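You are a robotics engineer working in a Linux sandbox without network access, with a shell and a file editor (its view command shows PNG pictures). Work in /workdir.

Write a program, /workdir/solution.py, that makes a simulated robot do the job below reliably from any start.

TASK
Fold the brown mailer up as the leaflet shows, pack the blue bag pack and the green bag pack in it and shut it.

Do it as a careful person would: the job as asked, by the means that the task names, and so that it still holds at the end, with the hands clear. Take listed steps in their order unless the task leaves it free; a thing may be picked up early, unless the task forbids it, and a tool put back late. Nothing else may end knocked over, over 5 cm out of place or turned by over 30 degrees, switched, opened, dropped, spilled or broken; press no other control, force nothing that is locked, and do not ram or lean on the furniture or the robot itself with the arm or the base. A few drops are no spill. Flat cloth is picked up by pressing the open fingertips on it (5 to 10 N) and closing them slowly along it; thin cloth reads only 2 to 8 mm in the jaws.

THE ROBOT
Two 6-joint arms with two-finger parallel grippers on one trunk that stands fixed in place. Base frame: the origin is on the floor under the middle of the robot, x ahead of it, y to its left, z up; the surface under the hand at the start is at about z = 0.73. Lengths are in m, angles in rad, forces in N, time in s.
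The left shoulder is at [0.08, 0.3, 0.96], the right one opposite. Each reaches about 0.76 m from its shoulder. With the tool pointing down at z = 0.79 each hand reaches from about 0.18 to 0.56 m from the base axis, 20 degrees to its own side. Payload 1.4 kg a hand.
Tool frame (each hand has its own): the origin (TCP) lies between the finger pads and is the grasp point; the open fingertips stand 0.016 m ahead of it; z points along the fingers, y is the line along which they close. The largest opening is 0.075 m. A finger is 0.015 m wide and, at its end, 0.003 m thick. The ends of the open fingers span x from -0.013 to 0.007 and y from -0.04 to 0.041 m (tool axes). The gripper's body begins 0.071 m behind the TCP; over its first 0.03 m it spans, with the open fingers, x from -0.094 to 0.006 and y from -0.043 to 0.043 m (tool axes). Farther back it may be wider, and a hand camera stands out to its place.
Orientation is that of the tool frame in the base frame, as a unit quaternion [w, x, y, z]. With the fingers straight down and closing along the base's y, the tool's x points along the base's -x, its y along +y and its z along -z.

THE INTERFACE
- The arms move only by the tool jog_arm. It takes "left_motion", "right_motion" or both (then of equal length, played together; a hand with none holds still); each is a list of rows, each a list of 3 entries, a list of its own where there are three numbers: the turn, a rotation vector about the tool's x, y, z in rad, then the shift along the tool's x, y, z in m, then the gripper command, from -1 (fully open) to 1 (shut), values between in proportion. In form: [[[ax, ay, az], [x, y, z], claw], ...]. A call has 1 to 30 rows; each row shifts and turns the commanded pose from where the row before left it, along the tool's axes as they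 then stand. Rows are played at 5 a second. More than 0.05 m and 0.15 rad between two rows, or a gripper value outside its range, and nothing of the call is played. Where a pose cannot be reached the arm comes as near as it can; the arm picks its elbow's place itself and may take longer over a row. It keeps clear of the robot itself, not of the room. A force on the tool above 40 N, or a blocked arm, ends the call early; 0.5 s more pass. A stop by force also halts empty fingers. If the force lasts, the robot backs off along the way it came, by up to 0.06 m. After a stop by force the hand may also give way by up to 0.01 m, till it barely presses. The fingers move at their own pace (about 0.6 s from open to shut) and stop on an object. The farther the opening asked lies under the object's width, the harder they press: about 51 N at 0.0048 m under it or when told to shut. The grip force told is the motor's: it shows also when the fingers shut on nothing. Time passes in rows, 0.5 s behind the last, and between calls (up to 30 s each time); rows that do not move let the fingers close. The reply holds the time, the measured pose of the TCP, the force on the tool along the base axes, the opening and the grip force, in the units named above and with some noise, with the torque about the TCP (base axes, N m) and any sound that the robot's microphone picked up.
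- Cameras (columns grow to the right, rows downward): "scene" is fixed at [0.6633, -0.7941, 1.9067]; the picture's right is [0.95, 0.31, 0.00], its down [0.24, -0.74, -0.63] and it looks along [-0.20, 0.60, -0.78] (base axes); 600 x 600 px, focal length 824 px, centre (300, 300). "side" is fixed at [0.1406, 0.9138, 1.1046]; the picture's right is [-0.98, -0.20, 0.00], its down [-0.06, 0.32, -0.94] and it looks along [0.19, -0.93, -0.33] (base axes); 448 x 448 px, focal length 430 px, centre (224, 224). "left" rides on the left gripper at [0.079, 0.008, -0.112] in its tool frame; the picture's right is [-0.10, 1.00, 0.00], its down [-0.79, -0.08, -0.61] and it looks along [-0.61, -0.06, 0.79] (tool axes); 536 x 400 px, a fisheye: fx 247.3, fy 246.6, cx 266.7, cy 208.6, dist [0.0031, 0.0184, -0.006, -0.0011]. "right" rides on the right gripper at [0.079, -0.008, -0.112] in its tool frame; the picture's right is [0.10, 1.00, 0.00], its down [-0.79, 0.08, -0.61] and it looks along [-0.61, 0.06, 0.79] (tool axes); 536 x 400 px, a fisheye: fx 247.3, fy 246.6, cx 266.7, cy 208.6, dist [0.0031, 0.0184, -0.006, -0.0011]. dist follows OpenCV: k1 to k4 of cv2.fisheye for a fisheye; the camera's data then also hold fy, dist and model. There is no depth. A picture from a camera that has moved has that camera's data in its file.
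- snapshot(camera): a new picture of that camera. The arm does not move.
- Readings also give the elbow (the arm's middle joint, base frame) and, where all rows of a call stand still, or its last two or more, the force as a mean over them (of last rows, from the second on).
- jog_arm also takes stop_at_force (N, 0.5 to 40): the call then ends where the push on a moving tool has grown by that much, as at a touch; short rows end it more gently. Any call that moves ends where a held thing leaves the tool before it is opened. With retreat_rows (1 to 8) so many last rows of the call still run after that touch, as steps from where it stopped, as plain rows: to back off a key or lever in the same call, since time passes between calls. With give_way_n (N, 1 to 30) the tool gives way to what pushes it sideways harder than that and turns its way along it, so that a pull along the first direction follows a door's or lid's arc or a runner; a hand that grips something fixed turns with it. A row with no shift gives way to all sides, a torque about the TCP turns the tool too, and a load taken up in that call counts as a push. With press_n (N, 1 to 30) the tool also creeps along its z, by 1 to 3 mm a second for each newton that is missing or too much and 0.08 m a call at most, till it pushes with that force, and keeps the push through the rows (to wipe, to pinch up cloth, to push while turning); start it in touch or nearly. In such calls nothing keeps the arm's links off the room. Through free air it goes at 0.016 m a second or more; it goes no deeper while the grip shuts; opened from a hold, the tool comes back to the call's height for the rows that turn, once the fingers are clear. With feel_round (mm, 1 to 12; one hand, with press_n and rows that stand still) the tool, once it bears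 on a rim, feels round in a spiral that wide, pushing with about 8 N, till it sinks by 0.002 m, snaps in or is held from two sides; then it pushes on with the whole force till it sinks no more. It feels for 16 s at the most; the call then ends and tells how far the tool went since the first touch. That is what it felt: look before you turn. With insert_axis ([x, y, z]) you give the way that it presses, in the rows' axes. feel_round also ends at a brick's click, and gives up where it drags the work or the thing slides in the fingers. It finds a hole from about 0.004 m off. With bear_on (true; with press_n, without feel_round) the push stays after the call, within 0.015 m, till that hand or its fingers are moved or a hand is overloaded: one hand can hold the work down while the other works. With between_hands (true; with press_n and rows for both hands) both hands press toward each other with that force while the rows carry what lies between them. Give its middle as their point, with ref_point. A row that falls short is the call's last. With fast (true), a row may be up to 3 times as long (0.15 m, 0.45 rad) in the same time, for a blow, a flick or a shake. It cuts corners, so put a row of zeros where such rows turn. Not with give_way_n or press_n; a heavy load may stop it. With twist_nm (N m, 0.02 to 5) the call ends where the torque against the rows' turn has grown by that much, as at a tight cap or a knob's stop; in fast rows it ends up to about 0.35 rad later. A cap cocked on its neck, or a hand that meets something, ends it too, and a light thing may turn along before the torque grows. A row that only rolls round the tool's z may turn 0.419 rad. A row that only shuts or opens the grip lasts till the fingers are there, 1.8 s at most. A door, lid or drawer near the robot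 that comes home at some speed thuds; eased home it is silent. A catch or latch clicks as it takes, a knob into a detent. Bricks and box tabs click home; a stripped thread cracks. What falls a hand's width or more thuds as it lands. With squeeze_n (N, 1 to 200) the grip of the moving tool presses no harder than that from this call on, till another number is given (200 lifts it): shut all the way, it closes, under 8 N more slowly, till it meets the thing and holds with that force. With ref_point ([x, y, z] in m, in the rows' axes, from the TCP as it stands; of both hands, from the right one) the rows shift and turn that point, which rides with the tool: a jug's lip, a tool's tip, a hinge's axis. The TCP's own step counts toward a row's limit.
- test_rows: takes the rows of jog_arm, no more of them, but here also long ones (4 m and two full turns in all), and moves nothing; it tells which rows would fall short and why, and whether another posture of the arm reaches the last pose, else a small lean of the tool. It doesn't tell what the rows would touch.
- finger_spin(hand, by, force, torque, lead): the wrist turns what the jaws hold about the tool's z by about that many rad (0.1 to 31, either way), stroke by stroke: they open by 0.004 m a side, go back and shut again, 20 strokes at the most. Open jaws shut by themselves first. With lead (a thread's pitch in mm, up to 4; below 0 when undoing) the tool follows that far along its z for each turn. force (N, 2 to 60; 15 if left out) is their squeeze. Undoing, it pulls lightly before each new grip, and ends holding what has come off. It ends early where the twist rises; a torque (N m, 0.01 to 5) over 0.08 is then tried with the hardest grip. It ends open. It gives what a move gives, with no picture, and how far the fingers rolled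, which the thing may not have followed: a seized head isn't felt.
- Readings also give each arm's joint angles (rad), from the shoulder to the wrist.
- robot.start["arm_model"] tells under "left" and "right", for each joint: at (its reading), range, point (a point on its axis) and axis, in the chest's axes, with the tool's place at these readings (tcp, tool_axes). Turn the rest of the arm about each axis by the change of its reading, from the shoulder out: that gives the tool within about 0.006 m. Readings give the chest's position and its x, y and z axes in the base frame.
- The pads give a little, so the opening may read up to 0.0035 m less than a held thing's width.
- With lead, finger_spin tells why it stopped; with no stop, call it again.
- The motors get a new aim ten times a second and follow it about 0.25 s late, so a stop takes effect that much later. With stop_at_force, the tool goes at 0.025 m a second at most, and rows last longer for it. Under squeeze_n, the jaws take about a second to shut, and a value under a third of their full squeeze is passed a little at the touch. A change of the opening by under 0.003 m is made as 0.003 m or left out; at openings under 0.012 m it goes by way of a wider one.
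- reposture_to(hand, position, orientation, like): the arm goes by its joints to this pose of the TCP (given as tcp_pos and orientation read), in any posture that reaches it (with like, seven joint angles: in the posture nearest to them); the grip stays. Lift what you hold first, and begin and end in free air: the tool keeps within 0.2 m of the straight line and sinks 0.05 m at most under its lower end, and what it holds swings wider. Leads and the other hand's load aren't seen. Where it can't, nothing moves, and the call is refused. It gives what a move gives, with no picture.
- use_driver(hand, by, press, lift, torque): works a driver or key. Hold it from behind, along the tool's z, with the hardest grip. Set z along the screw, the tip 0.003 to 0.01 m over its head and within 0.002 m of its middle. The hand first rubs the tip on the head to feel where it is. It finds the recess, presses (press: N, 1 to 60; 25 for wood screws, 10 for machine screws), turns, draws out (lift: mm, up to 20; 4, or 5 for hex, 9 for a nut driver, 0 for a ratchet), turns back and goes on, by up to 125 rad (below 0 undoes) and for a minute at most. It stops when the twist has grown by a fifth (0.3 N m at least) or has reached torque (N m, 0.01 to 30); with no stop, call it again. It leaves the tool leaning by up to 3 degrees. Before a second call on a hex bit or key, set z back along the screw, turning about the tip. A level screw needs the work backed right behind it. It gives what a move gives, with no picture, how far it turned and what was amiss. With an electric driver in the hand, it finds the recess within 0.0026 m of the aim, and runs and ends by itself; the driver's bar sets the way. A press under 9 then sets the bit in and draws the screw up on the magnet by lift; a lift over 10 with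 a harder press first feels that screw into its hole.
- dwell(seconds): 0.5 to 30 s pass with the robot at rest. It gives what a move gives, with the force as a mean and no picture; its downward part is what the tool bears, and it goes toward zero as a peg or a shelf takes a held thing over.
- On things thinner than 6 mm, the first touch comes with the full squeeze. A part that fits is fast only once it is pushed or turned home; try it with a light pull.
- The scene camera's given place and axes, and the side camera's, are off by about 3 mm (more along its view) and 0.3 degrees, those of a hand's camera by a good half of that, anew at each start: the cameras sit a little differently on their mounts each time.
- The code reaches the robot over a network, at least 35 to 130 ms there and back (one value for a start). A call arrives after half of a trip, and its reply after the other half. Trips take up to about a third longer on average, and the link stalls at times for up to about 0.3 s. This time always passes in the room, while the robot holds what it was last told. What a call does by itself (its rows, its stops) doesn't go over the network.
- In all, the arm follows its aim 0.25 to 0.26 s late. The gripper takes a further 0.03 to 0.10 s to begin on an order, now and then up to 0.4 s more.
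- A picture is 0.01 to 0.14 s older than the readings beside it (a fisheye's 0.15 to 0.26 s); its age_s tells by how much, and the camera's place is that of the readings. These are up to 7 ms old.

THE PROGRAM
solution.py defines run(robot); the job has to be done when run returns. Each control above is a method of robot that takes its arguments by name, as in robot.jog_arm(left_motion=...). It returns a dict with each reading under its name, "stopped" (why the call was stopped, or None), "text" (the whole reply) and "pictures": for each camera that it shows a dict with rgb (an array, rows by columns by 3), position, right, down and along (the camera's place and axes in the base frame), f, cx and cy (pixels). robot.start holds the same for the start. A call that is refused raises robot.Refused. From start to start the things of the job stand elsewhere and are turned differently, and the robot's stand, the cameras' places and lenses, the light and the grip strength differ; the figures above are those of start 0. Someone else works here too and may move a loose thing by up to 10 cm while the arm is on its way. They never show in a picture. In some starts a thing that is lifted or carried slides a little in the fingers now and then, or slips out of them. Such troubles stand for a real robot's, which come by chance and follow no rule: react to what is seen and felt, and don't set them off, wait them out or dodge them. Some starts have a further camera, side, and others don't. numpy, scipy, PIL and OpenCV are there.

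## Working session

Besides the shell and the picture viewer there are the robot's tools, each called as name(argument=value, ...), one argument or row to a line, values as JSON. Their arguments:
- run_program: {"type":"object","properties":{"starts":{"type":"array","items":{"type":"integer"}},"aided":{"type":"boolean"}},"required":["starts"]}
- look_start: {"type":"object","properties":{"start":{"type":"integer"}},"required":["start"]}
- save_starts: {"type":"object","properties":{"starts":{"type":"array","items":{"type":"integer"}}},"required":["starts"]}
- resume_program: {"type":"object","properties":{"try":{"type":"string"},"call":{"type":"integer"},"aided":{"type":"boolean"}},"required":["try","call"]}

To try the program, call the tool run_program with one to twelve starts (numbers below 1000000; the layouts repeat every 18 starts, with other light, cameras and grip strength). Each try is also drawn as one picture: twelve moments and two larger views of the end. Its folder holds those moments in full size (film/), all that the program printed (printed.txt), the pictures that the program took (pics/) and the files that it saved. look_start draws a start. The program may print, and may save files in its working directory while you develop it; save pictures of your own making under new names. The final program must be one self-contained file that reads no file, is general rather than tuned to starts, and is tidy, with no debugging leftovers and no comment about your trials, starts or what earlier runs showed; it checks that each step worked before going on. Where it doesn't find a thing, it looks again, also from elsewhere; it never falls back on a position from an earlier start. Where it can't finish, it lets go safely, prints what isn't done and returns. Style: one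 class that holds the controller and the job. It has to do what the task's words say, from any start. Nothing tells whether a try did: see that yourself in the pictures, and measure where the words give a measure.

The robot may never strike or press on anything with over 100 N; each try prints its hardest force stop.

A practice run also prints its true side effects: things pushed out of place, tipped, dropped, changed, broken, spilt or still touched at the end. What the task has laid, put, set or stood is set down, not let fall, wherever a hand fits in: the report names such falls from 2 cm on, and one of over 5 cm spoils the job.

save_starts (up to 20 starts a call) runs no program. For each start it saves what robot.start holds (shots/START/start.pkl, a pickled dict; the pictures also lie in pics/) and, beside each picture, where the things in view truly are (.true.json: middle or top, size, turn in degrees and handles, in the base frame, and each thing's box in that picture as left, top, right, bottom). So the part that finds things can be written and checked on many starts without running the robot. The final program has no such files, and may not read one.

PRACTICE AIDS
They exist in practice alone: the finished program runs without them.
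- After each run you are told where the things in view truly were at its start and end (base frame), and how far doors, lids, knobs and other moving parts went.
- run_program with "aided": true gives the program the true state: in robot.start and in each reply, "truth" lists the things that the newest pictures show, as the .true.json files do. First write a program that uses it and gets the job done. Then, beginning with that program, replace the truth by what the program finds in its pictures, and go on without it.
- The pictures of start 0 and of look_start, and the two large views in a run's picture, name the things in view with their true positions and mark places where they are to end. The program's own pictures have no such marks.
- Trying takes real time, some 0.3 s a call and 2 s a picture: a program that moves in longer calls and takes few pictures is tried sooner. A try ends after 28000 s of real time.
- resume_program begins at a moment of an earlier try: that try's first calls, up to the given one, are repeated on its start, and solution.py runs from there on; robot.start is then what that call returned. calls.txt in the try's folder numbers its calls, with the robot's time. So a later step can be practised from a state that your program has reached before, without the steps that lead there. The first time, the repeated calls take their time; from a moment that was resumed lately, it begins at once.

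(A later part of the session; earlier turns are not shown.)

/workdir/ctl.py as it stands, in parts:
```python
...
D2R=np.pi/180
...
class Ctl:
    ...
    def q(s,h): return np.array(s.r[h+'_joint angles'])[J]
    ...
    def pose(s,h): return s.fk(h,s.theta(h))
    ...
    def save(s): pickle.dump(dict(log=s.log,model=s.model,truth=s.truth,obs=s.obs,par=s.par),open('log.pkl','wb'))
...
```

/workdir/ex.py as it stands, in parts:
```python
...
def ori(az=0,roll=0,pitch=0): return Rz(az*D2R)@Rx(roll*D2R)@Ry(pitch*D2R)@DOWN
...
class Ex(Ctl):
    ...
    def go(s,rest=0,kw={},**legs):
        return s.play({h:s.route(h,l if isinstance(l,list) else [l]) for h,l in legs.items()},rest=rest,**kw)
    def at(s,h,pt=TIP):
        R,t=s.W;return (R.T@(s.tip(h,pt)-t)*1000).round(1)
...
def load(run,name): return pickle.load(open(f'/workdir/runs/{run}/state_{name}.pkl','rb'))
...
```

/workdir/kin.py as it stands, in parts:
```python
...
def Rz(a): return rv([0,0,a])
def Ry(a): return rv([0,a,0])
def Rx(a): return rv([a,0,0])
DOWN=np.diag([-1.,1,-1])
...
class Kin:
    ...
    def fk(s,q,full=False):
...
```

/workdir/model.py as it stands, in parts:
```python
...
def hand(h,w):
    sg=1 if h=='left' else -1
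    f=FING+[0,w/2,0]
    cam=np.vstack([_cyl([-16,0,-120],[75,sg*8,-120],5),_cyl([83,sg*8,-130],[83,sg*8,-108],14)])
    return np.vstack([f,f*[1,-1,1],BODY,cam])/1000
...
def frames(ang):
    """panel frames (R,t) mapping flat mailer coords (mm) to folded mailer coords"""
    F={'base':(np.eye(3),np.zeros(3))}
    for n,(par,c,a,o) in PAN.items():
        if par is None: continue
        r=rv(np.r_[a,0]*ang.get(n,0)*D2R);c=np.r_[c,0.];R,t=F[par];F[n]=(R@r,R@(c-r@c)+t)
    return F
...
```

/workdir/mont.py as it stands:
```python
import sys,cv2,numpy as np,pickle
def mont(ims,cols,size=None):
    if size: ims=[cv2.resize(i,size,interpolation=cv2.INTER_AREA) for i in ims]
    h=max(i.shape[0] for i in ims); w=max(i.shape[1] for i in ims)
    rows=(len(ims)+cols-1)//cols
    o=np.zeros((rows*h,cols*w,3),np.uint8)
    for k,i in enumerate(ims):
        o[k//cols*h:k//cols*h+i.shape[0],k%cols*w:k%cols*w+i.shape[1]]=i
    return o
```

View /workdir/runs/028_start14/film.png

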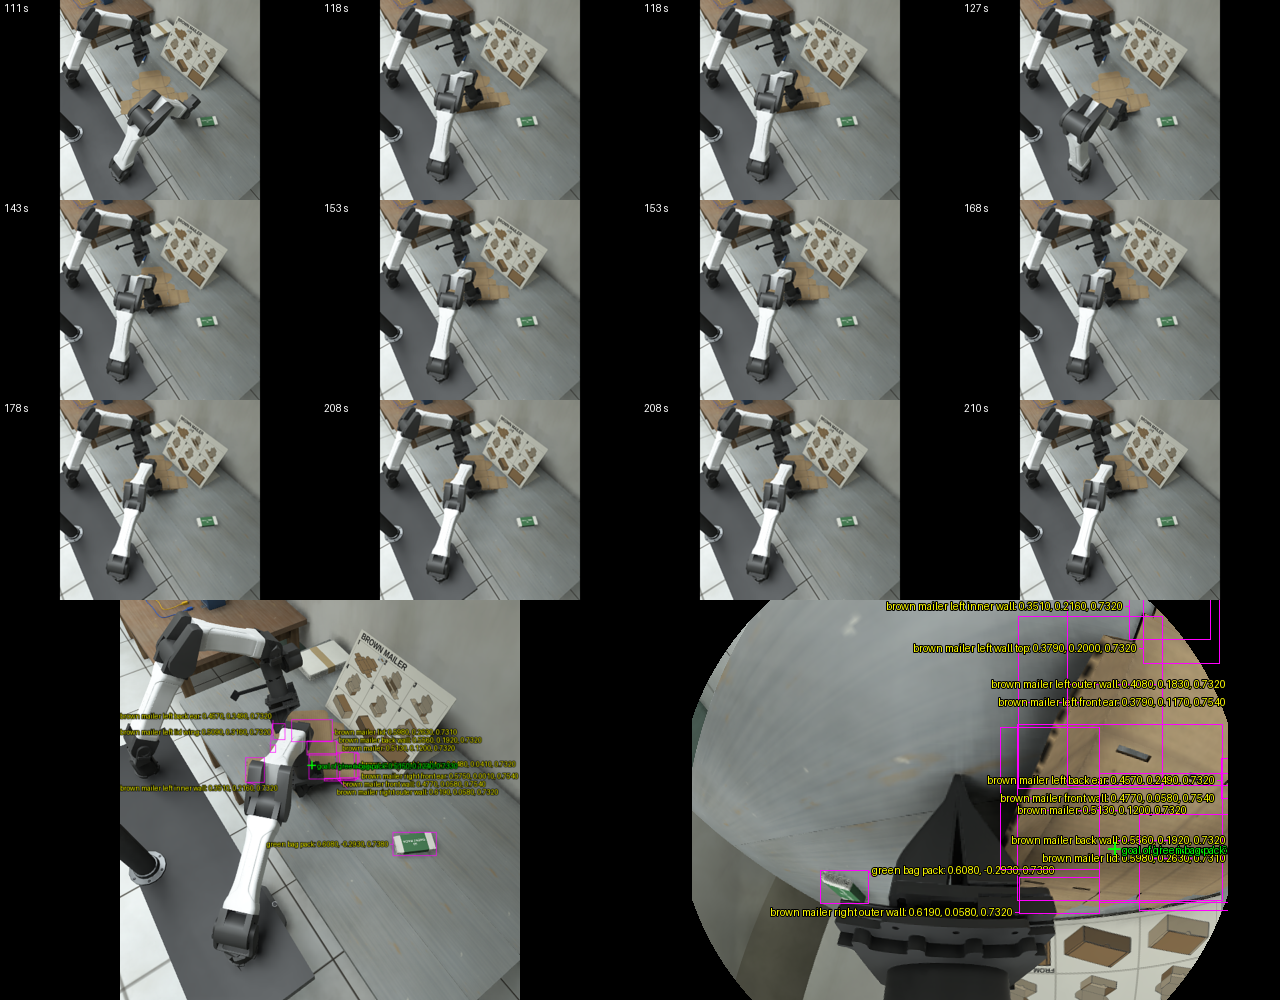

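```bash
cd /workdir; python - <<'E'
import pickle,numpy as np
D=pickle.load(open('runs/028_start14/log.pkl','rb'))
for e in D['log']:
    r=e['r'];t=r.get('truth');t=t['things'] if isinstance(t,dict) else t
    m=[x for x in t if x['name']=='brown mailer'];f=[x['now'] for x in t if x['name'].endswith('front wall')]
    print(e['n'],r['time_s'],r['right_tcp_pos'],r['right_grip_width'],m and (m[0]['centre'],m[0]['yaw']),f)
E
```

```text
52 118.0 [0.3753, -0.0406, 0.7739] 0.0023 ([0.427, -0.01, 0.731], -24.0) [99.0]
54 127.1 [0.3546, -0.0961, 0.8036] 0.0283 ([0.419, -0.018, 0.732], -24.0) [48.8]
55 129.7 [0.3533, -0.0815, 0.7597] 0.0 ([0.428, -0.006, 0.732], -25.0) [50.1]
56 132.8 [0.3569, -0.0571, 0.758] 0.0 ([0.445, 0.021, 0.732], -29.0) [49.4]
58 146.8 [0.3497, -0.1004, 0.8064] 0.0281 ([0.445, 0.021, 0.732], -29.0) [49.4]
59 149.6 [0.3723, -0.0369, 0.7589] 0.0 ([0.455, 0.033, 0.732], -29.0) [51.0]
60 152.7 [0.3812, -0.0125, 0.7551] 0.0 ([0.476, 0.06, 0.732], -33.0) [50.4]
62 171.7 [0.3682, -0.0546, 0.8066] 0.0281 ([0.476, 0.06, 0.732], -33.0) [50.4]
63 174.4 [0.4005, 0.008, 0.7611] 0.0 ([0.497, 0.093, 0.732], -32.0) [44.4]
64 177.6 [0.4196, 0.039, 0.749] 0.0 ([0.513, 0.12, 0.732], -31.0) [51.6]
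66 209.8 [0.4169, 0.0352, 0.7456] 0.0 ([0.513, 0.12, 0.732], -31.0) [51.6]
```

```bash
cd /workdir; python - <<'E'
import pickle,numpy as np
from ex import *
import model
D=pickle.load(open('runs/027_start14/log.pkl','rb'))
class Rb: start=dict(pickle.load(open('shots/14/start.pkl','rb')))
d=Ex(Rb,load('026_start14','g'))
for e in D['log']:
    r=e['r'];d.r=r;d.qc=e['qc'];p,R=d.pose('right');C=model.hand('right',r['right_grip_width']*1000)@R.T+p;i=C[:,2].argmin()
    print(e['n'],r['time_s'],d.at('right'),r['right_wrist_force'],r['right_grip_width'],'low',C[i,2],model.hand('right',r['right_grip_width']*1000)[i]*1000,np.degrees(d.q('right')),np.degrees(e['aim']['right']-d.q('right')))
print(r['text'])
E
```

```text
52 118.0 [-47.3  32.9  29.7] [0.5, -2.0, 9.4] 0.0023 low 0.7577625367950624 [ 6.   3.4 16. ] [ 40.9  48.8  82.7  52.  106.8  64.6] [ 0.2 -0.2 -0.1  0.5  0.3 -0.1]
53 120.9 [-83.2  37.   17.2] [-0.5, 0.3, 1.3] 0.0363 low 0.7349743768873026 [  6.  -20.3  16. ] [ 27.1  29.1 140.1 -22.6  81.1  60. ] [ 0.8 -0.7 -0.9 -0.6  0.3 -0.2]
54 122.3 [-78.7  35.3  19.9] [-1.3, -0.2, 4.1] 0.0023 low 0.7465912956528704 [ 6.  -3.4 16. ] [ 23.2  35.2 147.1 -46.2  72.6  62.2] [ 0.5 -0.2 -0.1 -0.6  0.5 -0.5]
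55 125.3 [-50.2  33.9  28. ] [-1.1, -3.7, 7.5] 0.0023 low 0.7560490673991191 [ 6.   3.4 16. ] [ 40.8  48.9  83.   52.  106.6  64.3] [ 0.3 -0.3 -0.4  0.5  0.5  0.1]
57 133.8 [-86.   42.6  14.6] [-2.8, -1.9, 3.1] 0.0361 low 0.7326619633672641 [  6.  -20.2  16. ] [ 27.4  29.  140.7 -22.2  81.6  60.2] [-0.  -0.1 -0.2 -4.1 -1.3 -0.2]
time_s: 133.8
left_tcp_pos: [0.4596, 0.2374, 0.8671]
left_orientation: [0.028, 0.199, 0.95, -0.24]
left_wrist_force: [-0.8, -0.6, -1.1]
left_ft_torque: [0.0, -0.02, 0.01]
left_grip_width: 0.0745
left_finger_force: 0.0
left_joint angles: [0.002, 0.773, 0.0, 1.255, 1.161, 1.084, -0.422]
left_elbow: [0.2641, 0.3002, 1.1488]
right_tcp_pos: [0.3494, -0.0806, 0.7526]
right_orientation: [0.153, 0.251, 0.924, 0.245]
right_wrist_force: [-2.8, -1.9, 3.1]
right_ft_torque: [-0.03, 0.01, -0.01]
right_grip_width: 0.0361
right_finger_force: 0.0
right_joint angles: [0.478, 0.506, 0.0, 2.456, -0.387, 1.424, 1.051]
right_elbow: [0.1909, -0.2319, 1.191]
right joints allow a turn about the tool's z of: [0.873, -3.316]
chest position: [0.0, 0.0, 0.9601]
chest axes: [[1.0, 0.0, 0.0001], [0.0, 1.0, 0.0], [-0.0001, 0.0, 1.0]]
stops so far: 1, the hardest at 40 N
stopped in row 12 (right hand): the force on the tool passed its limit at 40 N (the readings are from after the stop); the commanded pose is now the measured one
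```

View /workdir/runs/027_start14/film.png

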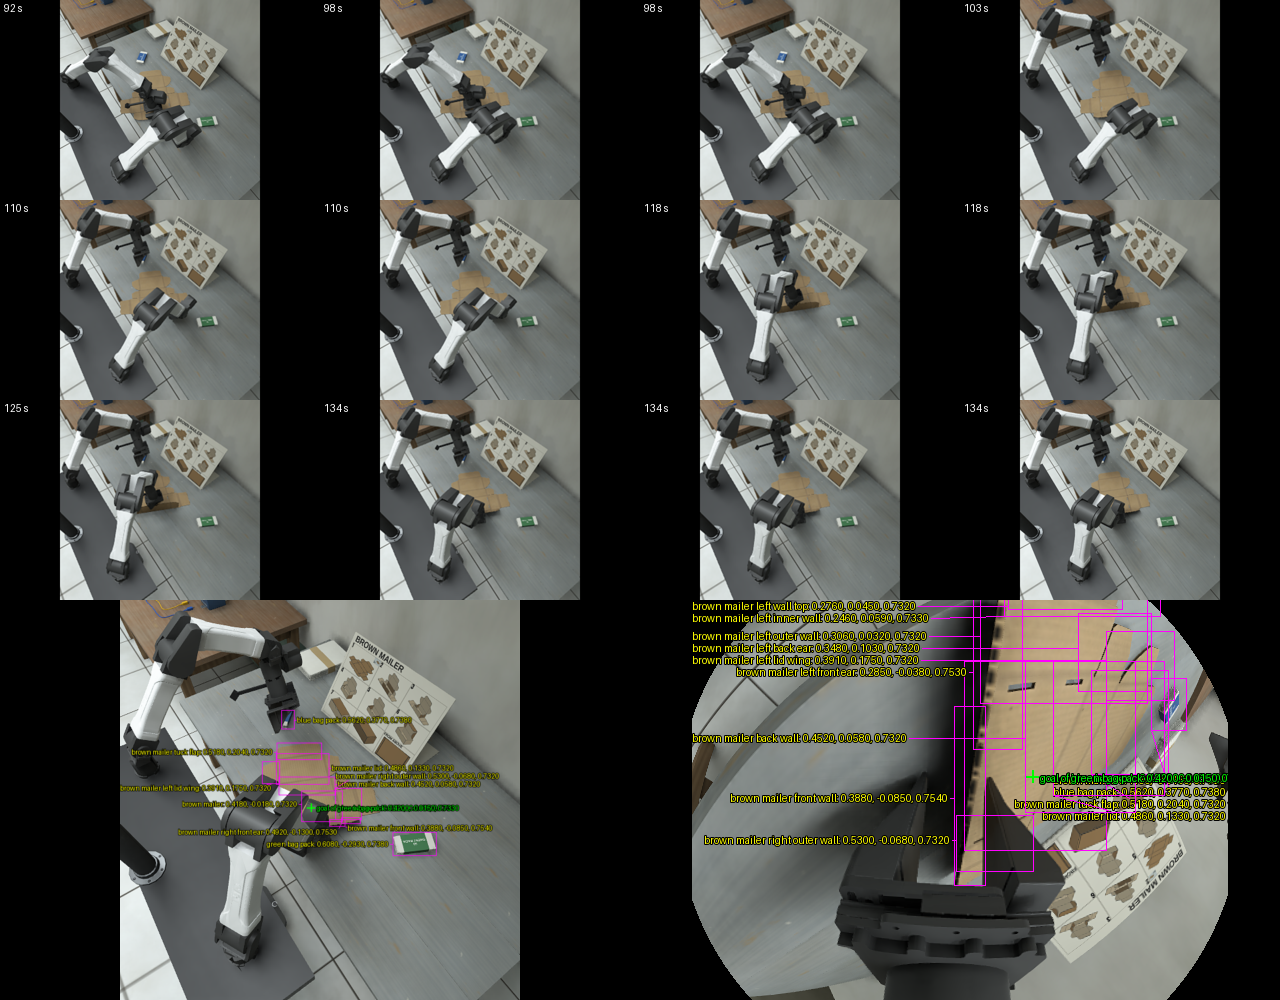

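```bash
cd /workdir
cat > solution.py <<'E'
import sys; sys.path.insert(0,'/workdir')
from ex import *
def run(robot):
    d=Ex(robot,load('026_start14','g'));L=d.leg
    fw=lambda:d.truth['brown mailer front wall']['now']
    Yw=35;ow=lambda r:(-90,r,-15)
    def P(a,r=30,w=0,F=0,M=.35,**k): return L((-54-r*np.cos(a*D2R),Yw,1.5+r*np.sin(a*D2R)),ow(90-a),w,push=(0,0,-F),at=(-54+1000*M/max(F,1),Yw,0),**k)
    b=45
    for t in (10,20,30,60,120,240):
        d.go(right=[P(x,F=7,M=.35) for x in np.linspace(b,100,4)[1:]]);a=fw()
        k=t
        while k>0: robot.dwell(seconds=min(30,k));d.n+=1;k-=30
        d.go(right=[P(b+8,F=0,M=0),P(b+8,w=24,n=3),P(b+8,r=42,w=24,n=3)]);b=fw();print(t,a,b,d.r['time_s']);d.go(right=[P(b,w=24,n=3),P(b,n=4)])
    d.save()
E
```

```text
(no output)
```

resume_program(
  try="026_start14",
  call=51,
  aided=true,
)

```text
start 14: the program ran to its end; ended at 658 s after 35 calls; force stops 0; side effects: order box front is still touched; picture: runs/029_start14/film.png
truly, at the start (base frame, m): brown mailer middle [0.445, -0.003, 0.731], turned -71.0 degrees; blue bag pack middle [0.562, 0.377, 0.738], turned 42.0 degrees; brown mailer inside top [0.449, -0.002, 0.733], turned -71.0 degrees; green bag pack middle [0.608, -0.293, 0.738], turned 153.0 degrees; brown mailer left inner wall middle [0.383, 0.175, 0.731], turned to 0.0 degrees (shut 90.0, open 0.0); brown mailer right inner wall middle [0.507, -0.18, 0.731], turned to 0.0 degrees (shut 90.0, open 0.0); brown mailer right front ear middle [0.405, -0.137, 0.731], turned to -0.0 degrees (shut 90.0, open 0.0)
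truly, at the end (base frame, m): brown mailer middle [0.427, -0.019, 0.732], turned -24.0 degrees; blue bag pack middle [0.562, 0.377, 0.738], turned 42.0 degrees; brown mailer inside top [0.428, -0.015, 0.733], turned -24.0 degrees; green bag pack middle [0.608, -0.293, 0.738], turned 153.0 degrees; brown mailer front wall middle [0.4, -0.082, 0.757], turned to 59.8 degrees (shut 90.0, open 0.0); brown mailer left front ear middle [0.296, -0.036, 0.756], turned to 0.1 degrees (shut 90.0, open 0.0); brown mailer left outer wall middle [0.314, 0.03, 0.732], turned to 0.0 degrees (shut 90.0, open 0.0); brown mailer left wall top middle [0.284, 0.043, 0.732], turned to 0.0 degrees (shut 90.0, open 0.0); brown mailer tuck flap middle [0.524, 0.205, 0.732], turned to 0.0 degrees (shut 90.0, open 0.0); brown mailer left lid wing middle [0.398, 0.175, 0.732], turned to 1.1 degrees (shut 90.0, open 0.0); brown mailer right front ear middle [0.504, -0.127, 0.756], turned to 0.1 degrees (shut 90.0, open 0.0); brown mailer left inner wall middle [0.254, 0.056, 0.732], turned to -0.0 degrees (shut 90.0, open 0.0); brown mailer back wall middle [0.46, 0.058, 0.732], turned to -0.0 degrees (shut 90.0, open 0.0); brown mailer lid middle [0.493, 0.133, 0.732], turned to 0.1 degrees (shut 90.0, open 0.0); brown mailer left back ear middle [0.356, 0.102, 0.732], turned to 1.1 degrees (shut 90.0, open 0.0); brown mailer right outer wall middle [0.54, -0.068, 0.732], turned to 0.2 degrees (shut 90.0, open 0.0)
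truly, parts that move: brown mailer left inner wall turns from 90 (shut) to 0 (open) degrees: 0 at the start, 0 to 0 on the way, -0 at the end; brown mailer right inner wall turns from 90 (shut) to 0 (open) degrees: 0 at the start, 0 to 0 on the way, 0 at the end; brown mailer right front ear turns from 90 (shut) to 0 (open) degrees: -0 at the start, -0 to 0.1 on the way, 0.1 at the end; brown mailer front wall turns from 90 (shut) to 0 (open) degrees: 36.4 at the start, 36.4 to 102.1 on the way, 59.8 at the end; brown mailer left front ear turns from 90 (shut) to 0 (open) degrees: 0.1 at the start, 0.1 to 0.1 on the way, 0.1 at the end; brown mailer left outer wall turns from 90 (shut) to 0 (open) degrees: 0.4 at the start, 0 to 0.9 on the way, 0 at the end; brown mailer left wall top turns from 90 (shut) to 0 (open) degrees: 0.1 at the start, 0 to 0.1 on the way, 0 at the end; brown mailer tuck flap turns from 90 (shut) to 0 (open) degrees: 0 at the start, 0 to 0 on the way, 0 at the end
10 99.1 51.6 132.5
20 101.3 59.3 162.4
30 100.2 59.3 201.7
60 100.8 59.4 271.3
120 100.6 59.5 402.1
240 101.1 59.9 655.1
```

```bash
cd /workdir
cat > fik.py <<'E'
import numpy as np,pickle
from kin import *
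D2R=np.pi/180
_m=pickle.load(open('/workdir/shots/14/start.pkl','rb'))['arm_model']
K={h:Kin(_m[h]) for h in('left','right')}
def _geo(k):
    q=np.array([0,0.5,1.5,1.0,np.pi/2,0]);p,R,P,A=k.fk(q,True)
    t=np.linalg.lstsq(np.c_[A[4],-A[5]],P[5]-P[4],rcond=None)[0];c=P[4]+A[4]*t[0]
    pl=lambda v:complex(v[0],v[2])
    return dict(o=P[0],c=R.T@(c-p),s=pl(P[1]-[P[0][0],0,0]),a=pl(P[2]-P[1]),b=pl(P[3]-P[2]),d=pl(c-P[3]),q=q,A=A,R=R)
G={h:_geo(K[h]) for h in K}
def fik(h,p,R):
    g=G[h];c=p+R@g['c'];q1=np.arctan2(c[1]-g['o'][1],c[0]-g['o'][0]);M=Rz(-q1)@R;z=M[:,2]
    roll=np.arcsin(np.clip(z[1],-1,1));pit=np.arctan2(z[0],-z[2])
    n=(Ry(-pit)@Rx(roll)@DOWN).T@M;q6=np.arctan2(n[1,0],n[0,0])
    w=complex(np.hypot(*(c-g['o'])[:2]),c[2])-g['s']-g['d']*np.exp(1j*pit);a,b=abs(g['a']),abs(g['b'])
    ce=(abs(w)**2-a*a-b*b)/(2*a*b)
    if abs(ce)>1: return np.full(6,9.)
    e=np.arccos(ce);ua=np.angle(w)+np.arctan2(b*np.sin(e),a+b*ce);da=ua-np.angle(g['a']);db=ua-e-np.angle(g['b'])
    S=np.sign(g['A'][1:4,1]);d=-np.array([da,db-da,pit-db])*S
    return np.r_[q1,g['q'][1:4]+d,np.pi/2+roll*np.sign(g['A'][4,0]),-q6*np.sign(g['A'][5,2])]
def margin(h,q):
    m=np.minimum(q-K[h].rng[:,0],K[h].rng[:,1]-q);return m.min(),int(m.argmin())+1
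if __name__=='__main__':
    for h in K:
        print({k:v for k,v in G[h].items() if k in'csabd'},G[h]['A'].round(2))
        for i in range(4):
            q=np.random.uniform([-1,0,1,-1,.5,-1.5],[1,1.2,2.3,1.3,2.6,1.5]);print((fik(h,*K[h].fk(q))-q).round(3))
E
python fik.py
```

```text
{'c': array([-4.39708360e-02, -2.09835496e-05, -1.66289752e-01]), 's': (0.020060156477024638+0.96j), 'a': (0.1265372824619338+0.23163325206665064j), 'b': (0.2477873356637108-0.04732969698266065j), 'd': (0.010385769874336093-0.07333424742419226j)} [[ 0.    0.   -1.  ]
 [-0.    1.    0.  ]
 [-0.    1.    0.  ]
 [-0.    1.    0.  ]
 [ 0.99  0.    0.14]
 [-0.14 -0.    0.99]]
[-0.298 -0.035  0.08  -0.186  0.    -0.   ]
[ 0.973 -0.034  0.065 -0.172  0.    -0.   ]
[ 1.239 -0.04   0.052 -0.154  0.     0.   ]
[-1.998 -0.021  0.05  -0.171  0.    -0.   ]
{'c': array([-4.39561850e-02,  6.72539628e-05, -1.66284421e-01]), 's': (0.01994211351242653+0.96j), 'a': (0.1266962707171046+0.23166586876390283j), 'b': (0.24766288499054306-0.047420935435891876j), 'd': (0.010435314323884892-0.07326784575647571j)} [[ 0.    0.    1.  ]
 [-0.    1.    0.  ]
 [-0.    1.    0.  ]
 [-0.    1.    0.  ]
 [-0.99 -0.   -0.14]
 [ 0.14  0.   -0.99]]
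[ 0.    -0.021  0.053 -0.173 -0.     0.   ]
[ 0.    -0.038  0.07  -0.174  0.     0.   ]
[ 0.    -0.024  0.071 -0.189 -0.     0.   ]
[ 0.     0.021  0.015 -0.177  0.    -0.   ]
```

```bash
cd /workdir; python - <<'E'
s=open('fik.py').read()
s=s.replace("pit=np.arctan2(z[0],-z[2])\n","pit=np.arctan2(z[0],-z[2]);p0=np.arctan2(g['R'][0,2],-g['R'][2,2])\n")
s=s.replace("g['d']*np.exp(1j*pit)","g['d']*np.exp(1j*(pit-p0))").replace("pit-db]","pit-p0-db]").replace("np.r_[q1,","np.r_[q1*g['A'][0,2].round(),")
open('fik.py','w').write(s)
E
python fik.py | tail -11
cat > s1.py <<'E'
from fik import *
import model
from ex import ori
HC={h:model.hand(h,3)[::3] for h in K}
def pose(xc,yc,psi,ang,pan,xy,lean,flip,tilt=0):
    """tip at flat xy of panel, tool back direction = lean (deg, flat frame azimuth)"""
    R,t=model.frames(ang)[pan];b=np.array([np.cos(lean*D2R),np.sin(lean*D2R),0]);y=np.array([0,0,flip*1.])
    T=np.c_[np.cross(y,-b),y,-b];M=Rz((psi-90)*D2R)
    Rt=M@R@T;tip=M@(R@np.r_[xy,0]+t)/1000+[xc,yc,.7315]
    return tip-Rt@[0,0,.016],Rt
def ok(h,p,R):
    q=fik(h,p,R);m,j=margin(h,q)
    if m<-1: return m,j,0,0
    C=HC[h]@R.T+p;c=p+R@G[h]['c']
    slab=min(np.hypot((C[:,0]-.166).clip(0),(np.abs(C[:,2]-.82)-.035).clip(0)).min(),np.hypot(max(c[0]-.166,0),max(abs(c[2]-.82)-.035,0))-.04)
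    return m,j,(C[:,2].min()-.73)*1000,slab*1000
if __name__=='__main__':
  for xc in(.40,.46):
    print('front wall, right hand, xc',xc)
    for yc in(-.2,-.1,0):
        for psi in(60,75,90,105,120,135):
            o=[ok('right',*pose(xc,yc,psi,{'fw':a},'fw',(66,-95),-90,-1)) for a in(24,60,90,120,135,150)]
            print(yc,psi,*['%5.2f/%d'%x[:2] for x in o])
E
python s1.py; python - <<'E'
from s1 import *
p,R=pose(.4,0,90,{'fw':90},'fw',(66,-95),-90,-1);print(p,R.round(2));print((Rz(np.pi/2)@ori(-90,0,0)).round(2))
E
```

```text
[ 0. -0. -0.  0.  0. -0.]
{'c': array([-4.39561850e-02,  6.72539628e-05, -1.66284421e-01]), 's': (0.01994211351242653+0.96j), 'a': (0.1266962707171046+0.23166586876390283j), 'b': (0.24766288499054306-0.047420935435891876j), 'd': (0.010435314323884892-0.07326784575647571j)} [[ 0.    0.    1.  ]
 [-0.    1.    0.  ]
 [-0.    1.    0.  ]
 [-0.    1.    0.  ]
 [-0.99 -0.   -0.14]
 [ 0.14  0.   -0.99]]
[ 0. -0.  0. -0.  0.  0.]
[ 0.  0.  0. -0.  0.  0.]
[ 0. -0. -0.  0.  0.  0.]
[ 0. -0. -0.  0.  0. -0.]
front wall, right hand, xc 0.4
-0.2 60 -1.07/6 -0.71/6 -0.43/6 -0.14/6 -0.03/4 -7.46/4
-0.2 75 -0.57/6 -1.01/6 -0.70/6 -0.37/6 -0.18/6 -0.29/4
-0.2 90 -0.26/6 -0.88/6 -0.96/6 -0.62/6 -0.41/6 -0.16/6
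-0.2 105 -0.23/4 -0.63/6 -0.96/6 -0.88/6 -0.68/6 -0.42/6
-0.2 120 -7.46/4 -0.42/6 -0.72/6 -1.00/6 -1.00/6 -0.79/6
-0.2 135 -7.46/4 -0.22/6 -0.49/6 -0.71/6 -0.81/6 -0.90/6
-0.1 60 -0.31/6 -0.32/6 -0.15/6  0.05/6 -7.46/4 -7.46/4
-0.1 75 -0.89/6 -0.66/6 -0.43/6 -0.16/6 -0.33/4 -7.46/4
-0.1 90 -0.71/6 -0.97/6 -0.70/6 -0.39/6 -0.21/6 -7.46/4
-0.1 105 -0.33/6 -0.91/6 -0.96/6 -0.64/6 -0.45/6 -0.20/6
-0.1 120 -7.46/4 -0.66/6 -0.96/6 -0.92/6 -0.73/6 -0.48/6
-0.1 135 -7.46/4 -0.43/6 -0.72/6 -0.96/6 -1.07/6 -0.88/6
0 60  0.02/4 -0.01/6  0.07/6 -7.46/4 -7.46/4 -7.46/4
0 75 -0.26/6 -0.35/6 -0.21/6 -7.46/4 -7.46/4 -7.46/4
0 90 -0.80/6 -0.68/6 -0.49/6 -7.46/4 -7.46/4 -7.46/4
0 105 -0.77/6 -0.99/6 -0.75/6 -0.47/6 -7.46/4 -7.46/4
0 120 -7.46/4 -0.90/6 -1.01/6 -0.73/6 -0.55/6 -7.46/4
0 135 -7.46/4 -0.64/6 -0.91/6 -1.01/6 -0.86/6 -0.64/6
front wall, right hand, xc 0.46
-0.2 60 -0.86/6 -0.67/6 -0.45/6 -0.19/6 -7.46/4 -7.46/4
-0.2 75 -0.73/6 -0.98/6 -0.72/6 -0.42/6 -0.24/6 -7.46/4
-0.2 90 -0.34/6 -0.90/6 -0.97/6 -0.68/6 -0.48/6 -7.46/4
-0.2 105 -7.46/4 -0.65/6 -0.94/6 -0.95/6 -0.78/6 -0.53/6
-0.2 120 -7.46/4 -0.43/6 -0.70/6 -0.93/6 -1.05/6 -0.96/6
-0.2 135 -7.46/4 -7.46/4 -0.47/6 -0.64/6 -0.69/6 -0.71/6
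-0.1 60 -0.27/6 -0.35/6 -0.21/6 -7.46/4 -7.46/4 -7.46/4
-0.1 75 -0.82/6 -0.68/6 -0.48/6 -0.23/6 -7.46/4 -7.46/4
-0.1 90 -0.76/6 -0.99/6 -0.75/6 -0.47/6 -7.46/4 -7.46/4
-0.1 105 -7.46/4 -0.89/6 -1.00/6 -0.73/6 -0.55/6 -7.46/4
-0.1 120 -7.46/4 -0.64/6 -0.91/6 -1.01/6 -0.85/6 -0.63/6
-0.1 135 -7.46/4 -7.46/4 -0.67/6 -0.87/6 -0.96/6 -1.07/6
0 60  0.07/6 -0.08/6 -0.01/6 -7.46/4 -7.46/4 -7.46/4
0 75 -0.29/6 -0.41/6 -0.28/6 -7.46/4 -7.46/4 -7.46/4
0 90 -0.84/6 -0.73/6 -0.55/6 -7.46/4 -7.46/4 -7.46/4
0 105 -0.73/6 -1.03/6 -0.82/6 -7.46/4 -7.46/4 -7.46/4
0 120 -7.46/4 -7.46/4 -1.07/6 -7.46/4 -7.46/4 -7.46/4
0 135 -7.46/4 -7.46/4 -7.46/4 -1.05/6 -0.99/6 -7.46/4
[ 0.5 -0.1  0.8] [[ 1.  0. -0.]
 [ 0. -1.  0.]
 [-0. -0. -1.]]
[[-1.  0.  0.]
 [ 0.  1.  0.]
 [ 0.  0. -1.]]
```

```bash
cd /workdir; cat > s2.py <<'E'
from s1 import *
f=lambda x:'%5.2f/%d'%x[:2] if x[0]>-1 else '   --  '
for xc in(.40,.46):
    print('front wall, right hand, xc',xc)
    for yc in(-.2,-.1,0):
        for psi in(60,75,90,105,120,135):
            o=[ok('right',*pose(xc,yc,psi,{'fw':a},'fw',(66,-95),-90,1)) for a in(24,60,90,120,135,150)]
            print(yc,psi,*map(f,o))
E
python s2.py
cat > s3.py <<'E'
from s1 import *
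for xc in(.40,.46):
  for s in(-1,1):
    for flip in(1,-1):
      for gam in(32,45,58):
        print('xc',xc,'ear',s,'heel','out' if flip*s<0 else 'in','gam',gam,end=': ')
        for a in(35,60,90,115,130,140):
            best=[]
            for yc in(0,.1,.2,.3):
                for psi in range(30,151,15):
                    p,R=pose(xc,yc,psi,{'bw':a},'bw',(s*118,82),90-s*gam,flip);m,j,z,sl=ok('left',p,R)
                    if z>5 and sl>20: best.append((round(m,2),yc,psi))
            print(a,'%.2f y%.1f p%d'%max(best) if best else None,end=' | ')
        print((Rz(np.pi/2-psi*D2R)@-R[:,0])[0]*s>0)
E
python s3.py
```

```text
front wall, right hand, xc 0.4
-0.2 60  0.38/5  1.03/5  0.75/4  0.15/4    --      --  
-0.2 75  0.42/5  0.86/4  0.68/4  0.23/4    --      --  
-0.2 90 -0.09/4  0.59/4  0.62/4  0.36/4  0.06/4    --  
-0.2 105    --    0.30/4  0.57/4  0.54/4  0.38/4  0.04/4
-0.2 120    --      --    0.54/4  0.73/4  0.72/4  0.50/5
-0.2 135    --      --    0.53/4  0.94/4  0.76/5  0.49/5
-0.1 60  0.46/5  0.98/3  0.72/4 -0.23/4    --      --  
-0.1 75  0.39/5  1.04/5  0.63/4    --      --      --  
-0.1 90  0.40/5  0.76/4  0.54/4    --      --      --  
-0.1 105    --    0.44/4  0.46/4  0.09/4    --      --  
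-0.1 120    --      --    0.38/4  0.35/4  0.15/4    --  
-0.1 135    --      --    0.33/4  0.60/4  0.61/4  0.49/5
0 60  0.47/4  1.01/3  0.62/4    --      --      --  
0 75  0.49/5  1.09/5  0.50/4    --      --      --  
0 90  0.39/5  0.85/4  0.34/4    --      --      --  
0 105    --    0.46/4    --      --      --      --  
0 120    --      --      --      --      --      --  
0 135    --      --      --      --      --      --  
front wall, right hand, xc 0.46
-0.2 60  0.39/5  0.99/4  0.56/4    --      --      --  
-0.2 75  0.40/5  0.68/4  0.46/4    --      --      --  
-0.2 90    --    0.30/4  0.35/4    --      --      --  
-0.2 105    --      --    0.22/4  0.23/4    --      --  
-0.2 120    --      --      --    0.54/4  0.57/4  0.49/5
-0.2 135    --      --      --    0.80/4  0.78/5  0.51/5
-0.1 60  0.48/5  1.09/5  0.52/4    --      --      --  
-0.1 75  0.39/5  0.87/4  0.38/4    --      --      --  
-0.1 90  0.13/4  0.49/4  0.14/4    --      --      --  
-0.1 105    --      --      --      --      --      --  
-0.1 120    --      --      --      --      --      --  
-0.1 135    --      --      --    0.27/4  0.42/4  0.30/3
0 60  0.67/5  1.17/5  0.37/4    --      --      --  
0 75  0.48/5  0.96/4    --      --      --      --  
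0 90  0.39/5  0.55/4    --      --      --      --  
0 105    --      --      --      --      --      --  
0 120    --      --      --      --      --      --  
0 135    --      --      --      --      --      --  
xc 0.4 ear -1 heel out gam 32: 35 None | 60 0.47 y0.2 p30 | 90 0.78 y0.2 p150 | 115 0.70 y0.3 p30 | 130 0.52 y0.3 p135 | 140 None | True
xc 0.4 ear -1 heel out gam 45: 35 None | 60 None | 90 None | 115 None | 130 None | 140 None | True
xc 0.4 ear -1 heel out gam 58: 35 None | 60 None | 90 None | 115 None | 130 None | 140 None | True
xc 0.4 ear -1 heel in gam 32: 35 0.50 y0.0 p60 | 60 0.83 y0.0 p45 | 90 0.79 y0.2 p30 | 115 0.75 y0.3 p135 | 130 0.55 y0.0 p45 | 140 0.29 y0.3 p135 | False
xc 0.4 ear -1 heel in gam 45: 35 0.46 y0.2 p60 | 60 0.65 y0.3 p60 | 90 0.68 y0.2 p30 | 115 0.34 y0.0 p30 | 130 0.24 y0.3 p30 | 140 0.01 y0.3 p150 | False
xc 0.4 ear -1 heel in gam 58: 35 None | 60 0.51 y0.0 p30 | 90 0.52 y0.2 p30 | 115 0.37 y0.2 p30 | 130 0.20 y0.2 p30 | 140 -0.01 y0.3 p150 | False
xc 0.4 ear 1 heel in gam 32: 35 0.17 y0.0 p150 | 60 0.16 y0.0 p150 | 90 0.23 y0.0 p150 | 115 -0.08 y0.1 p150 | 130 -0.84 y0.3 p30 | 140 -0.66 y0.3 p60 | False
xc 0.4 ear 1 heel in gam 45: 35 -0.17 y0.0 p150 | 60 -0.10 y0.0 p150 | 90 0.06 y0.0 p150 | 115 -0.28 y0.1 p150 | 130 None | 140 -0.83 y0.3 p30 | False
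xc 0.4 ear 1 heel in gam 58: 35 None | 60 -0.47 y0.0 p150 | 90 -0.17 y0.0 p150 | 115 None | 130 None | 140 None | False
xc 0.4 ear 1 heel out gam 32: 35 None | 60 0.81 y0.0 p150 | 90 0.60 y0.0 p150 | 115 0.09 y0.3 p30 | 130 0.33 y0.3 p30 | 140 None | True
xc 0.4 ear 1 heel out gam 45: 35 None | 60 None | 90 None | 115 None | 130 None | 140 None | True
xc 0.4 ear 1 heel out gam 58: 35 None | 60 None | 90 None | 115 None | 130 None | 140 None | True
xc 0.46 ear -1 heel out gam 32: 35 None | 60 0.37 y0.3 p45 | 90 0.79 y0.1 p135 | 115 0.66 y0.3 p30 | 130 0.66 y0.3 p30 | 140 None | True
xc 0.46 ear -1 heel out gam 45: 35 None | 60 None | 90 None | 115 None | 130 None | 140 None | True
xc 0.46 ear -1 heel out gam 58: 35 None | 60 None | 90 None | 115 None | 130 None | 140 None | True
xc 0.46 ear -1 heel in gam 32: 35 0.58 y0.0 p75 | 60 0.83 y0.1 p60 | 90 1.05 y0.0 p30 | 115 0.88 y0.0 p75 | 130 0.75 y0.0 p60 | 140 0.70 y0.0 p45 | False
xc 0.46 ear -1 heel in gam 45: 35 0.53 y0.0 p60 | 60 0.74 y0.0 p45 | 90 0.86 y0.1 p30 | 115 0.78 y0.0 p75 | 130 0.65 y0.0 p60 | 140 0.59 y0.0 p60 | False
xc 0.46 ear -1 heel in gam 58: 35 None | 60 0.68 y0.0 p45 | 90 0.70 y0.0 p30 | 115 0.57 y0.2 p30 | 130 0.46 y0.3 p135 | 140 0.39 y0.2 p120 | False
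xc 0.46 ear 1 heel in gam 32: 35 0.13 y0.0 p150 | 60 0.11 y0.0 p150 | 90 0.19 y0.0 p150 | 115 -0.59 y0.3 p30 | 130 -0.75 y0.3 p30 | 140 -0.87 y0.3 p30 | False
xc 0.46 ear 1 heel in gam 45: 35 -0.18 y0.0 p150 | 60 -0.13 y0.0 p150 | 90 0.03 y0.0 p150 | 115 None | 130 None | 140 -0.92 y0.3 p30 | False
xc 0.46 ear 1 heel in gam 58: 35 None | 60 -0.49 y0.0 p150 | 90 -0.19 y0.0 p150 | 115 None | 130 None | 140 None | False
xc 0.46 ear 1 heel out gam 32: 35 None | 60 0.81 y0.0 p150 | 90 0.34 y0.0 p150 | 115 None | 130 None | 140 None | True
xc 0.46 ear 1 heel out gam 45: 35 None | 60 None | 90 None | 115 None | 130 None | 140 None | True
xc 0.46 ear 1 heel out gam 58: 35 None | 60 None | 90 None | 115 None | 130 None | 140 None | True
```

```bash
cd /workdir
cat > s4.py <<'E'
from s1 import *
f=lambda x:'%5.2f/%d z%2.0f s%3.0f'%x if x[0]>-1 else '       --       '
for xc in(.40,.46):
  for gam in(25,40):
    print('front wall, right hand, xc',xc,'gam',gam)
    for yc,psi in((0,50),(0,65),(0,80),(0,95),(0,110),(-.08,110),(0,125),(-.08,125)):
        o=[ok('right',*pose(xc,yc,psi,{'fw':a},'fw',(25,-86),-90-gam,1)) for a in(35,80,120,142)]
        print('%5.2f %3d'%(yc,psi),*map(f,o),sep=' | ')
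for xc in(.40,.46):
    print('back ear, left hand, xc',xc)
    for yc,psi in((0,30),(0,45),(0,60),(-.08,45),(.08,45),(.08,30),(.08,60)):
        o=[ok('left',*pose(xc,yc,psi,{'bw':a},'bw',(-120,88),90+50,-1)) for a in(40,80,120,135)]
        print('%5.2f %3d'%(yc,psi),*map(f,o),sep=' | ')
E
python s4.py; python - <<'E'
import json
for i in range(18):
    import glob
    c=json.load(open(glob.glob(f'/workdir/shots/{i}/pics/*scene.json')[0]));print(i,[round(x,2) for x in c['position']],round(c['f']),len(glob.glob(f'/workdir/shots/{i}/pics/*side.json')),end=' ; ')
E
```

```text
front wall, right hand, xc 0.4 gam 25
 0.00  50 |  0.09/4 z16 s 35 |  0.65/6 z31 s 82 |        --        |        --       
 0.00  65 |  0.20/4 z16 s 55 |  0.99/6 z31 s 86 |  0.02/4 z26 s123 |        --       
 0.00  80 |  0.51/4 z16 s 85 |  1.06/3 z31 s 98 |  0.32/4 z26 s113 |        --       
 0.00  95 |  0.77/5 z16 s124 |  1.14/3 z31 s118 |  0.63/4 z26 s110 |        --       
 0.00 110 |  0.61/5 z16 s171 |  1.25/3 z31 s145 |  0.89/5 z26 s116 |  0.51/4 z18 s103
-0.08 110 |  0.53/5 z16 s171 |  1.08/3 z31 s145 |  0.93/5 z26 s116 |  0.56/5 z18 s103
 0.00 125 |  0.53/5 z16 s221 |  1.23/4 z31 s178 |  0.97/5 z26 s130 |  0.58/5 z18 s109
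-0.08 125 |  0.51/5 z16 s221 |  1.23/3 z31 s178 |  1.02/5 z26 s130 |  0.61/5 z18 s109
front wall, right hand, xc 0.4 gam 40
 0.00  50 |  0.13/4 z15 s  9 |  0.52/6 z29 s 71 | -0.17/4 z25 s110 |        --       
 0.00  65 | -0.05/4 z15 s 49 |  0.91/3 z29 s 71 |  0.26/4 z25 s 97 |        --       
 0.00  80 |  0.09/4 z15 s 73 |  0.85/3 z29 s 81 |  0.69/5 z25 s 91 |        --       
 0.00  95 |  0.38/4 z15 s103 |  0.86/3 z29 s 98 |  0.72/5 z25 s 93 |  0.46/5 z17 s 91
 0.00 110 |  0.74/5 z15 s142 |  0.93/3 z29 s125 |  0.82/5 z25 s105 |  0.49/5 z17 s 97
-0.08 110 |  0.58/5 z15 s142 |  0.77/3 z29 s125 |  0.90/5 z25 s105 |  0.53/5 z17 s 97
 0.00 125 |  0.56/5 z15 s188 |  1.05/3 z29 s158 |  0.98/5 z25 s126 |  0.61/5 z17 s 87
-0.08 125 |  0.46/5 z15 s188 |  0.90/3 z29 s158 |  0.81/3 z25 s126 |  0.70/5 z17 s 87
front wall, right hand, xc 0.46 gam 25
 0.00  50 |  0.30/4 z16 s 95 |  0.76/6 z31 s142 |        --        |        --       
 0.00  65 |  0.43/4 z16 s115 |  1.07/6 z31 s146 |        --        |        --       
 0.00  80 |  0.72/4 z16 s145 |  1.28/4 z31 s158 |        --        |        --       
 0.00  95 |  0.75/5 z16 s184 |  1.26/4 z31 s178 |  0.50/4 z26 s170 |        --       
 0.00 110 |  0.60/5 z16 s231 |  1.18/4 z31 s205 |  0.85/4 z26 s176 |  0.41/4 z18 s163
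-0.08 110 |  0.53/5 z16 s231 |  1.24/4 z31 s205 |  0.95/5 z26 s176 |  0.57/5 z18 s163
 0.00 125 |  0.52/5 z16 s281 |  1.04/4 z31 s238 |  1.00/5 z26 s190 |  0.61/5 z18 s169
-0.08 125 |  0.35/4 z16 s281 |  1.10/4 z31 s238 |  1.06/5 z26 s190 |  0.66/5 z18 s169
front wall, right hand, xc 0.46 gam 40
 0.00  50 |  0.24/4 z15 s 69 |  0.66/6 z29 s131 |        --        |        --       
 0.00  65 |  0.17/4 z15 s109 |  1.00/5 z29 s131 |  0.06/4 z25 s157 |        --       
 0.00  80 |  0.32/4 z15 s133 |  1.07/3 z29 s141 |  0.66/4 z25 s151 |        --       
 0.00  95 |  0.59/4 z15 s163 |  1.11/3 z29 s158 |  0.75/5 z25 s153 |  0.46/5 z17 s151
 0.00 110 |  0.72/5 z15 s202 |  1.19/3 z29 s185 |  0.87/5 z25 s165 |  0.53/5 z17 s157
-0.08 110 |  0.59/5 z15 s202 |  1.04/3 z29 s185 |  0.95/5 z25 s165 |  0.59/5 z17 s157
 0.00 125 |  0.54/5 z15 s248 |  1.28/2 z29 s218 |  1.05/5 z25 s185 |  0.69/5 z17 s147
-0.08 125 |  0.46/5 z15 s248 |  1.19/3 z29 s218 |  1.03/3 z25 s185 |  0.78/5 z17 s147
back ear, left hand, xc 0.4
 0.00  30 |  0.39/5 z17 s173 |  0.66/3 z30 s141 |  0.24/3 z26 s 53 | -0.08/4 z20 s 12
 0.00  45 |  0.44/5 z17 s 98 |  0.37/3 z30 s 72 |  0.24/3 z26 s 17 |  0.21/4 z20 s-22
 0.00  60 |  0.36/3 z17 s 34 |  0.20/3 z30 s 13 |  0.38/3 z26 s -1 |  0.51/3 z20 s-33
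-0.08  45 |  0.58/5 z17 s 98 |  0.50/3 z30 s 72 |  0.51/3 z26 s 17 |  0.57/3 z20 s-22
 0.08  45 |  0.39/5 z17 s 98 |  0.36/3 z30 s 72 |  0.03/3 z26 s 17 | -0.32/4 z20 s-22
 0.08  30 |  0.45/5 z17 s173 |  0.70/5 z30 s141 |  0.13/3 z26 s 53 | -0.37/4 z20 s 12
 0.08  60 |  0.44/5 z17 s 34 |  0.10/3 z30 s 13 |  0.10/3 z26 s -1 |  0.20/3 z20 s-33
back ear, left hand, xc 0.46
 0.00  30 |  0.39/5 z17 s232 |  0.81/5 z30 s201 |  0.46/3 z26 s110 |  0.14/4 z20 s 72
 0.00  45 |  0.44/5 z17 s158 |  0.62/3 z30 s132 |  0.41/3 z26 s 69 |  0.27/4 z20 s 36
 0.00  60 |  0.60/3 z17 s 92 |  0.42/3 z30 s 73 |  0.50/3 z26 s 43 |  0.59/3 z20 s 16
-0.08  45 |  0.55/5 z17 s158 |  0.73/3 z30 s132 |  0.65/3 z26 s 69 |  0.57/4 z20 s 36
 0.08  45 |  0.39/5 z17 s158 |  0.61/3 z30 s132 |  0.25/3 z26 s 69 | -0.04/4 z20 s 36
 0.08  30 |  0.27/4 z17 s232 |  0.71/5 z30 s201 |  0.37/3 z26 s110 |  0.01/4 z20 s 72
 0.08  60 |  0.46/5 z17 s 92 |  0.35/3 z30 s 73 |  0.26/3 z26 s 43 |  0.30/4 z20 s 16
0 [0.66, -0.79, 1.91] 824 1 ; 1 [0.32, 0.72, 1.89] 824 1 ; 2 [-0.47, -1.55, 2.11] 824 1 ; 3 [0.08, 0.99, 1.55] 824 1 ; 4 [0.87, -1.33, 1.84] 824 1 ; 5 [0.09, 1.36, 1.87] 824 1 ; 6 [0.16, 0.58, 1.62] 611 1 ; 7 [0.31, -0.73, 1.57] 824 1 ; 8 [0.21, -0.6, 1.52] 624 1 ; 9 [0.56, 0.65, 1.42] 632 1 ; 10 [0.19, -0.5, 1.65] 551 1 ; 11 [-0.38, -1.22, 1.75] 824 1 ; 12 [0.64, 0.58, 1.65] 575 1 ; 13 [0.82, 0.53, 1.49] 558 1 ; 14 [0.12, -0.51, 1.69] 532 1 ; 15 [0.09, -0.5, 1.66] 824 1 ; 16 [0.25, 0.43, 1.74] 706 1 ; 17 [0.09, -0.36, 1.7] 683 1 ; 
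```

```bash
cd /workdir; python - <<'E'
import json,glob,pickle
for i in range(18):
    T={}
    for f in glob.glob(f'/workdir/shots/{i}/pics/*.true.json'):
        for t in json.load(open(f))['things']: T[t['name']]=t
    g=lambda n:(T[n]['centre'][:2],round(T[n]['yaw'])) if n in T else None
    m=T['brown mailer'];print(i,m['centre'][:2],'psi',(m['yaw']+90+180)%360-180,g('blue bag pack'),g('green bag pack'),[n for n in T if 'mailer' not in n and 'pack' not in n])
s=pickle.load(open('shots/2/start.pkl','rb'));print(s.keys());print({k:v for k,v in s['pictures']['left'].items() if k!='rgb'})
E
cat mont.py; python - <<'E'
import cv2,glob,sys
sys.path.insert(0,'/workdir')
from mont import mont
ims=[cv2.resize(cv2.imread(glob.glob(f'/workdir/shots/{i}/pics/*scene.png')[0]),(330,330),interpolation=cv2.INTER_AREA) for i in range(18)]
for i,im in enumerate(ims): cv2.putText(im,str(i),(5,25),0,0.9,(0,0,255),2)
cv2.imwrite('/workdir/v/a.png',mont(ims,6))
E
```

```text
0 [0.349, 0.043] psi 158.0 ([0.283, 0.397], 19) ([0.537, -0.073], 99) []
1 [0.295, -0.028] psi -33.0 ([0.411, 0.255], 143) ([0.487, -0.384], 65) []
2 [0.435, -0.049] psi -68.0 ([0.552, 0.258], -71) ([0.317, -0.287], -96) []
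3 [0.485, -0.023] psi 0.0 ([0.484, 0.349], 135) ([0.613, -0.371], -159) []
4 [0.333, -0.014] psi 20.0 ([0.328, 0.343], 163) ([0.518, -0.204], 70) []
5 [0.353, 0.128] psi -128.0 ([0.431, 0.421], 2) ([0.402, -0.294], 122) []
6 [0.421, -0.064] psi -60.0 ([0.547, 0.271], -121) ([0.423, -0.384], -179) []
7 [0.428, -0.045] psi 14.0 ([0.487, 0.255], 167) ([0.616, -0.266], 96) []
8 [0.447, 0.058] psi -51.0 ([0.526, 0.361], -81) ([0.437, -0.307], 57) []
9 [0.533, -0.047] psi 137.0 ([0.489, 0.256], -22) ([0.354, -0.359], 30) []
10 [0.37, 0.041] psi -17.0 ([0.437, 0.379], 4) ([0.503, -0.232], -156) []
11 [0.447, -0.026] psi -33.0 ([0.602, 0.293], 4) ([0.431, -0.418], 2) []
12 [0.422, 0.109] psi 109.0 ([0.526, 0.44], -21) ([0.292, -0.182], 158) []
13 [0.429, -0.093] psi 127.0 ([0.465, 0.28], 61) ([0.364, -0.437], -19) []
14 [0.445, -0.003] psi 19.0 ([0.562, 0.377], 42) ([0.608, -0.293], 153) []
15 [0.39, 0.056] psi -14.0 ([0.593, 0.278], 113) ([0.508, -0.186], 145) []
16 [0.508, -0.143] psi 119.0 ([0.609, 0.276], 138) ([0.58, -0.358], -87) []
17 [0.479, 0.06] psi 32.0 ([0.535, 0.454], -46) ([0.481, -0.231], -61) []
dict_keys(['stopped', 'text', 'time_s', 'left_tcp_pos', 'left_orientation', 'left_wrist_force', 'left_ft_torque', 'left_grip_width', 'left_finger_force', 'left_joint angles', 'left_elbow', 'right_tcp_pos', 'right_orientation', 'right_wrist_force', 'right_ft_torque', 'right_grip_width', 'right_finger_force', 'right_joint angles', 'right_elbow', 'chest position', 'chest axes', 'pictures', 'arm_model'])
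{'position': array([0.1994, 0.4544, 1.0902]), 'right': array([0.0895, 0.9959, 0.0056]), 'down': array([ 0.7932, -0.0747,  0.6043]), 'along': array([ 0.6023, -0.0496, -0.7967]), 'f': 247.3, 'cx': 266.7, 'cy': 208.6, 'fy': 246.6, 'dist': array([ 0.0031,  0.0184, -0.006 , -0.0011]), 'model': 'fisheye', 'age_s': 0.23}
import sys,cv2,numpy as np,pickle
def mont(ims,cols,size=None):
    if size: ims=[cv2.resize(i,size,interpolation=cv2.INTER_AREA) for i in ims]
    h=max(i.shape[0] for i in ims); w=max(i.shape[1] for i in ims)
    rows=(len(ims)+cols-1)//cols
    o=np.zeros((rows*h,cols*w,3),np.uint8)
    for k,i in enumerate(ims):
        o[k//cols*h:k//cols*h+i.shape[0],k%cols*w:k%cols*w+i.shape[1]]=i
    return o
```

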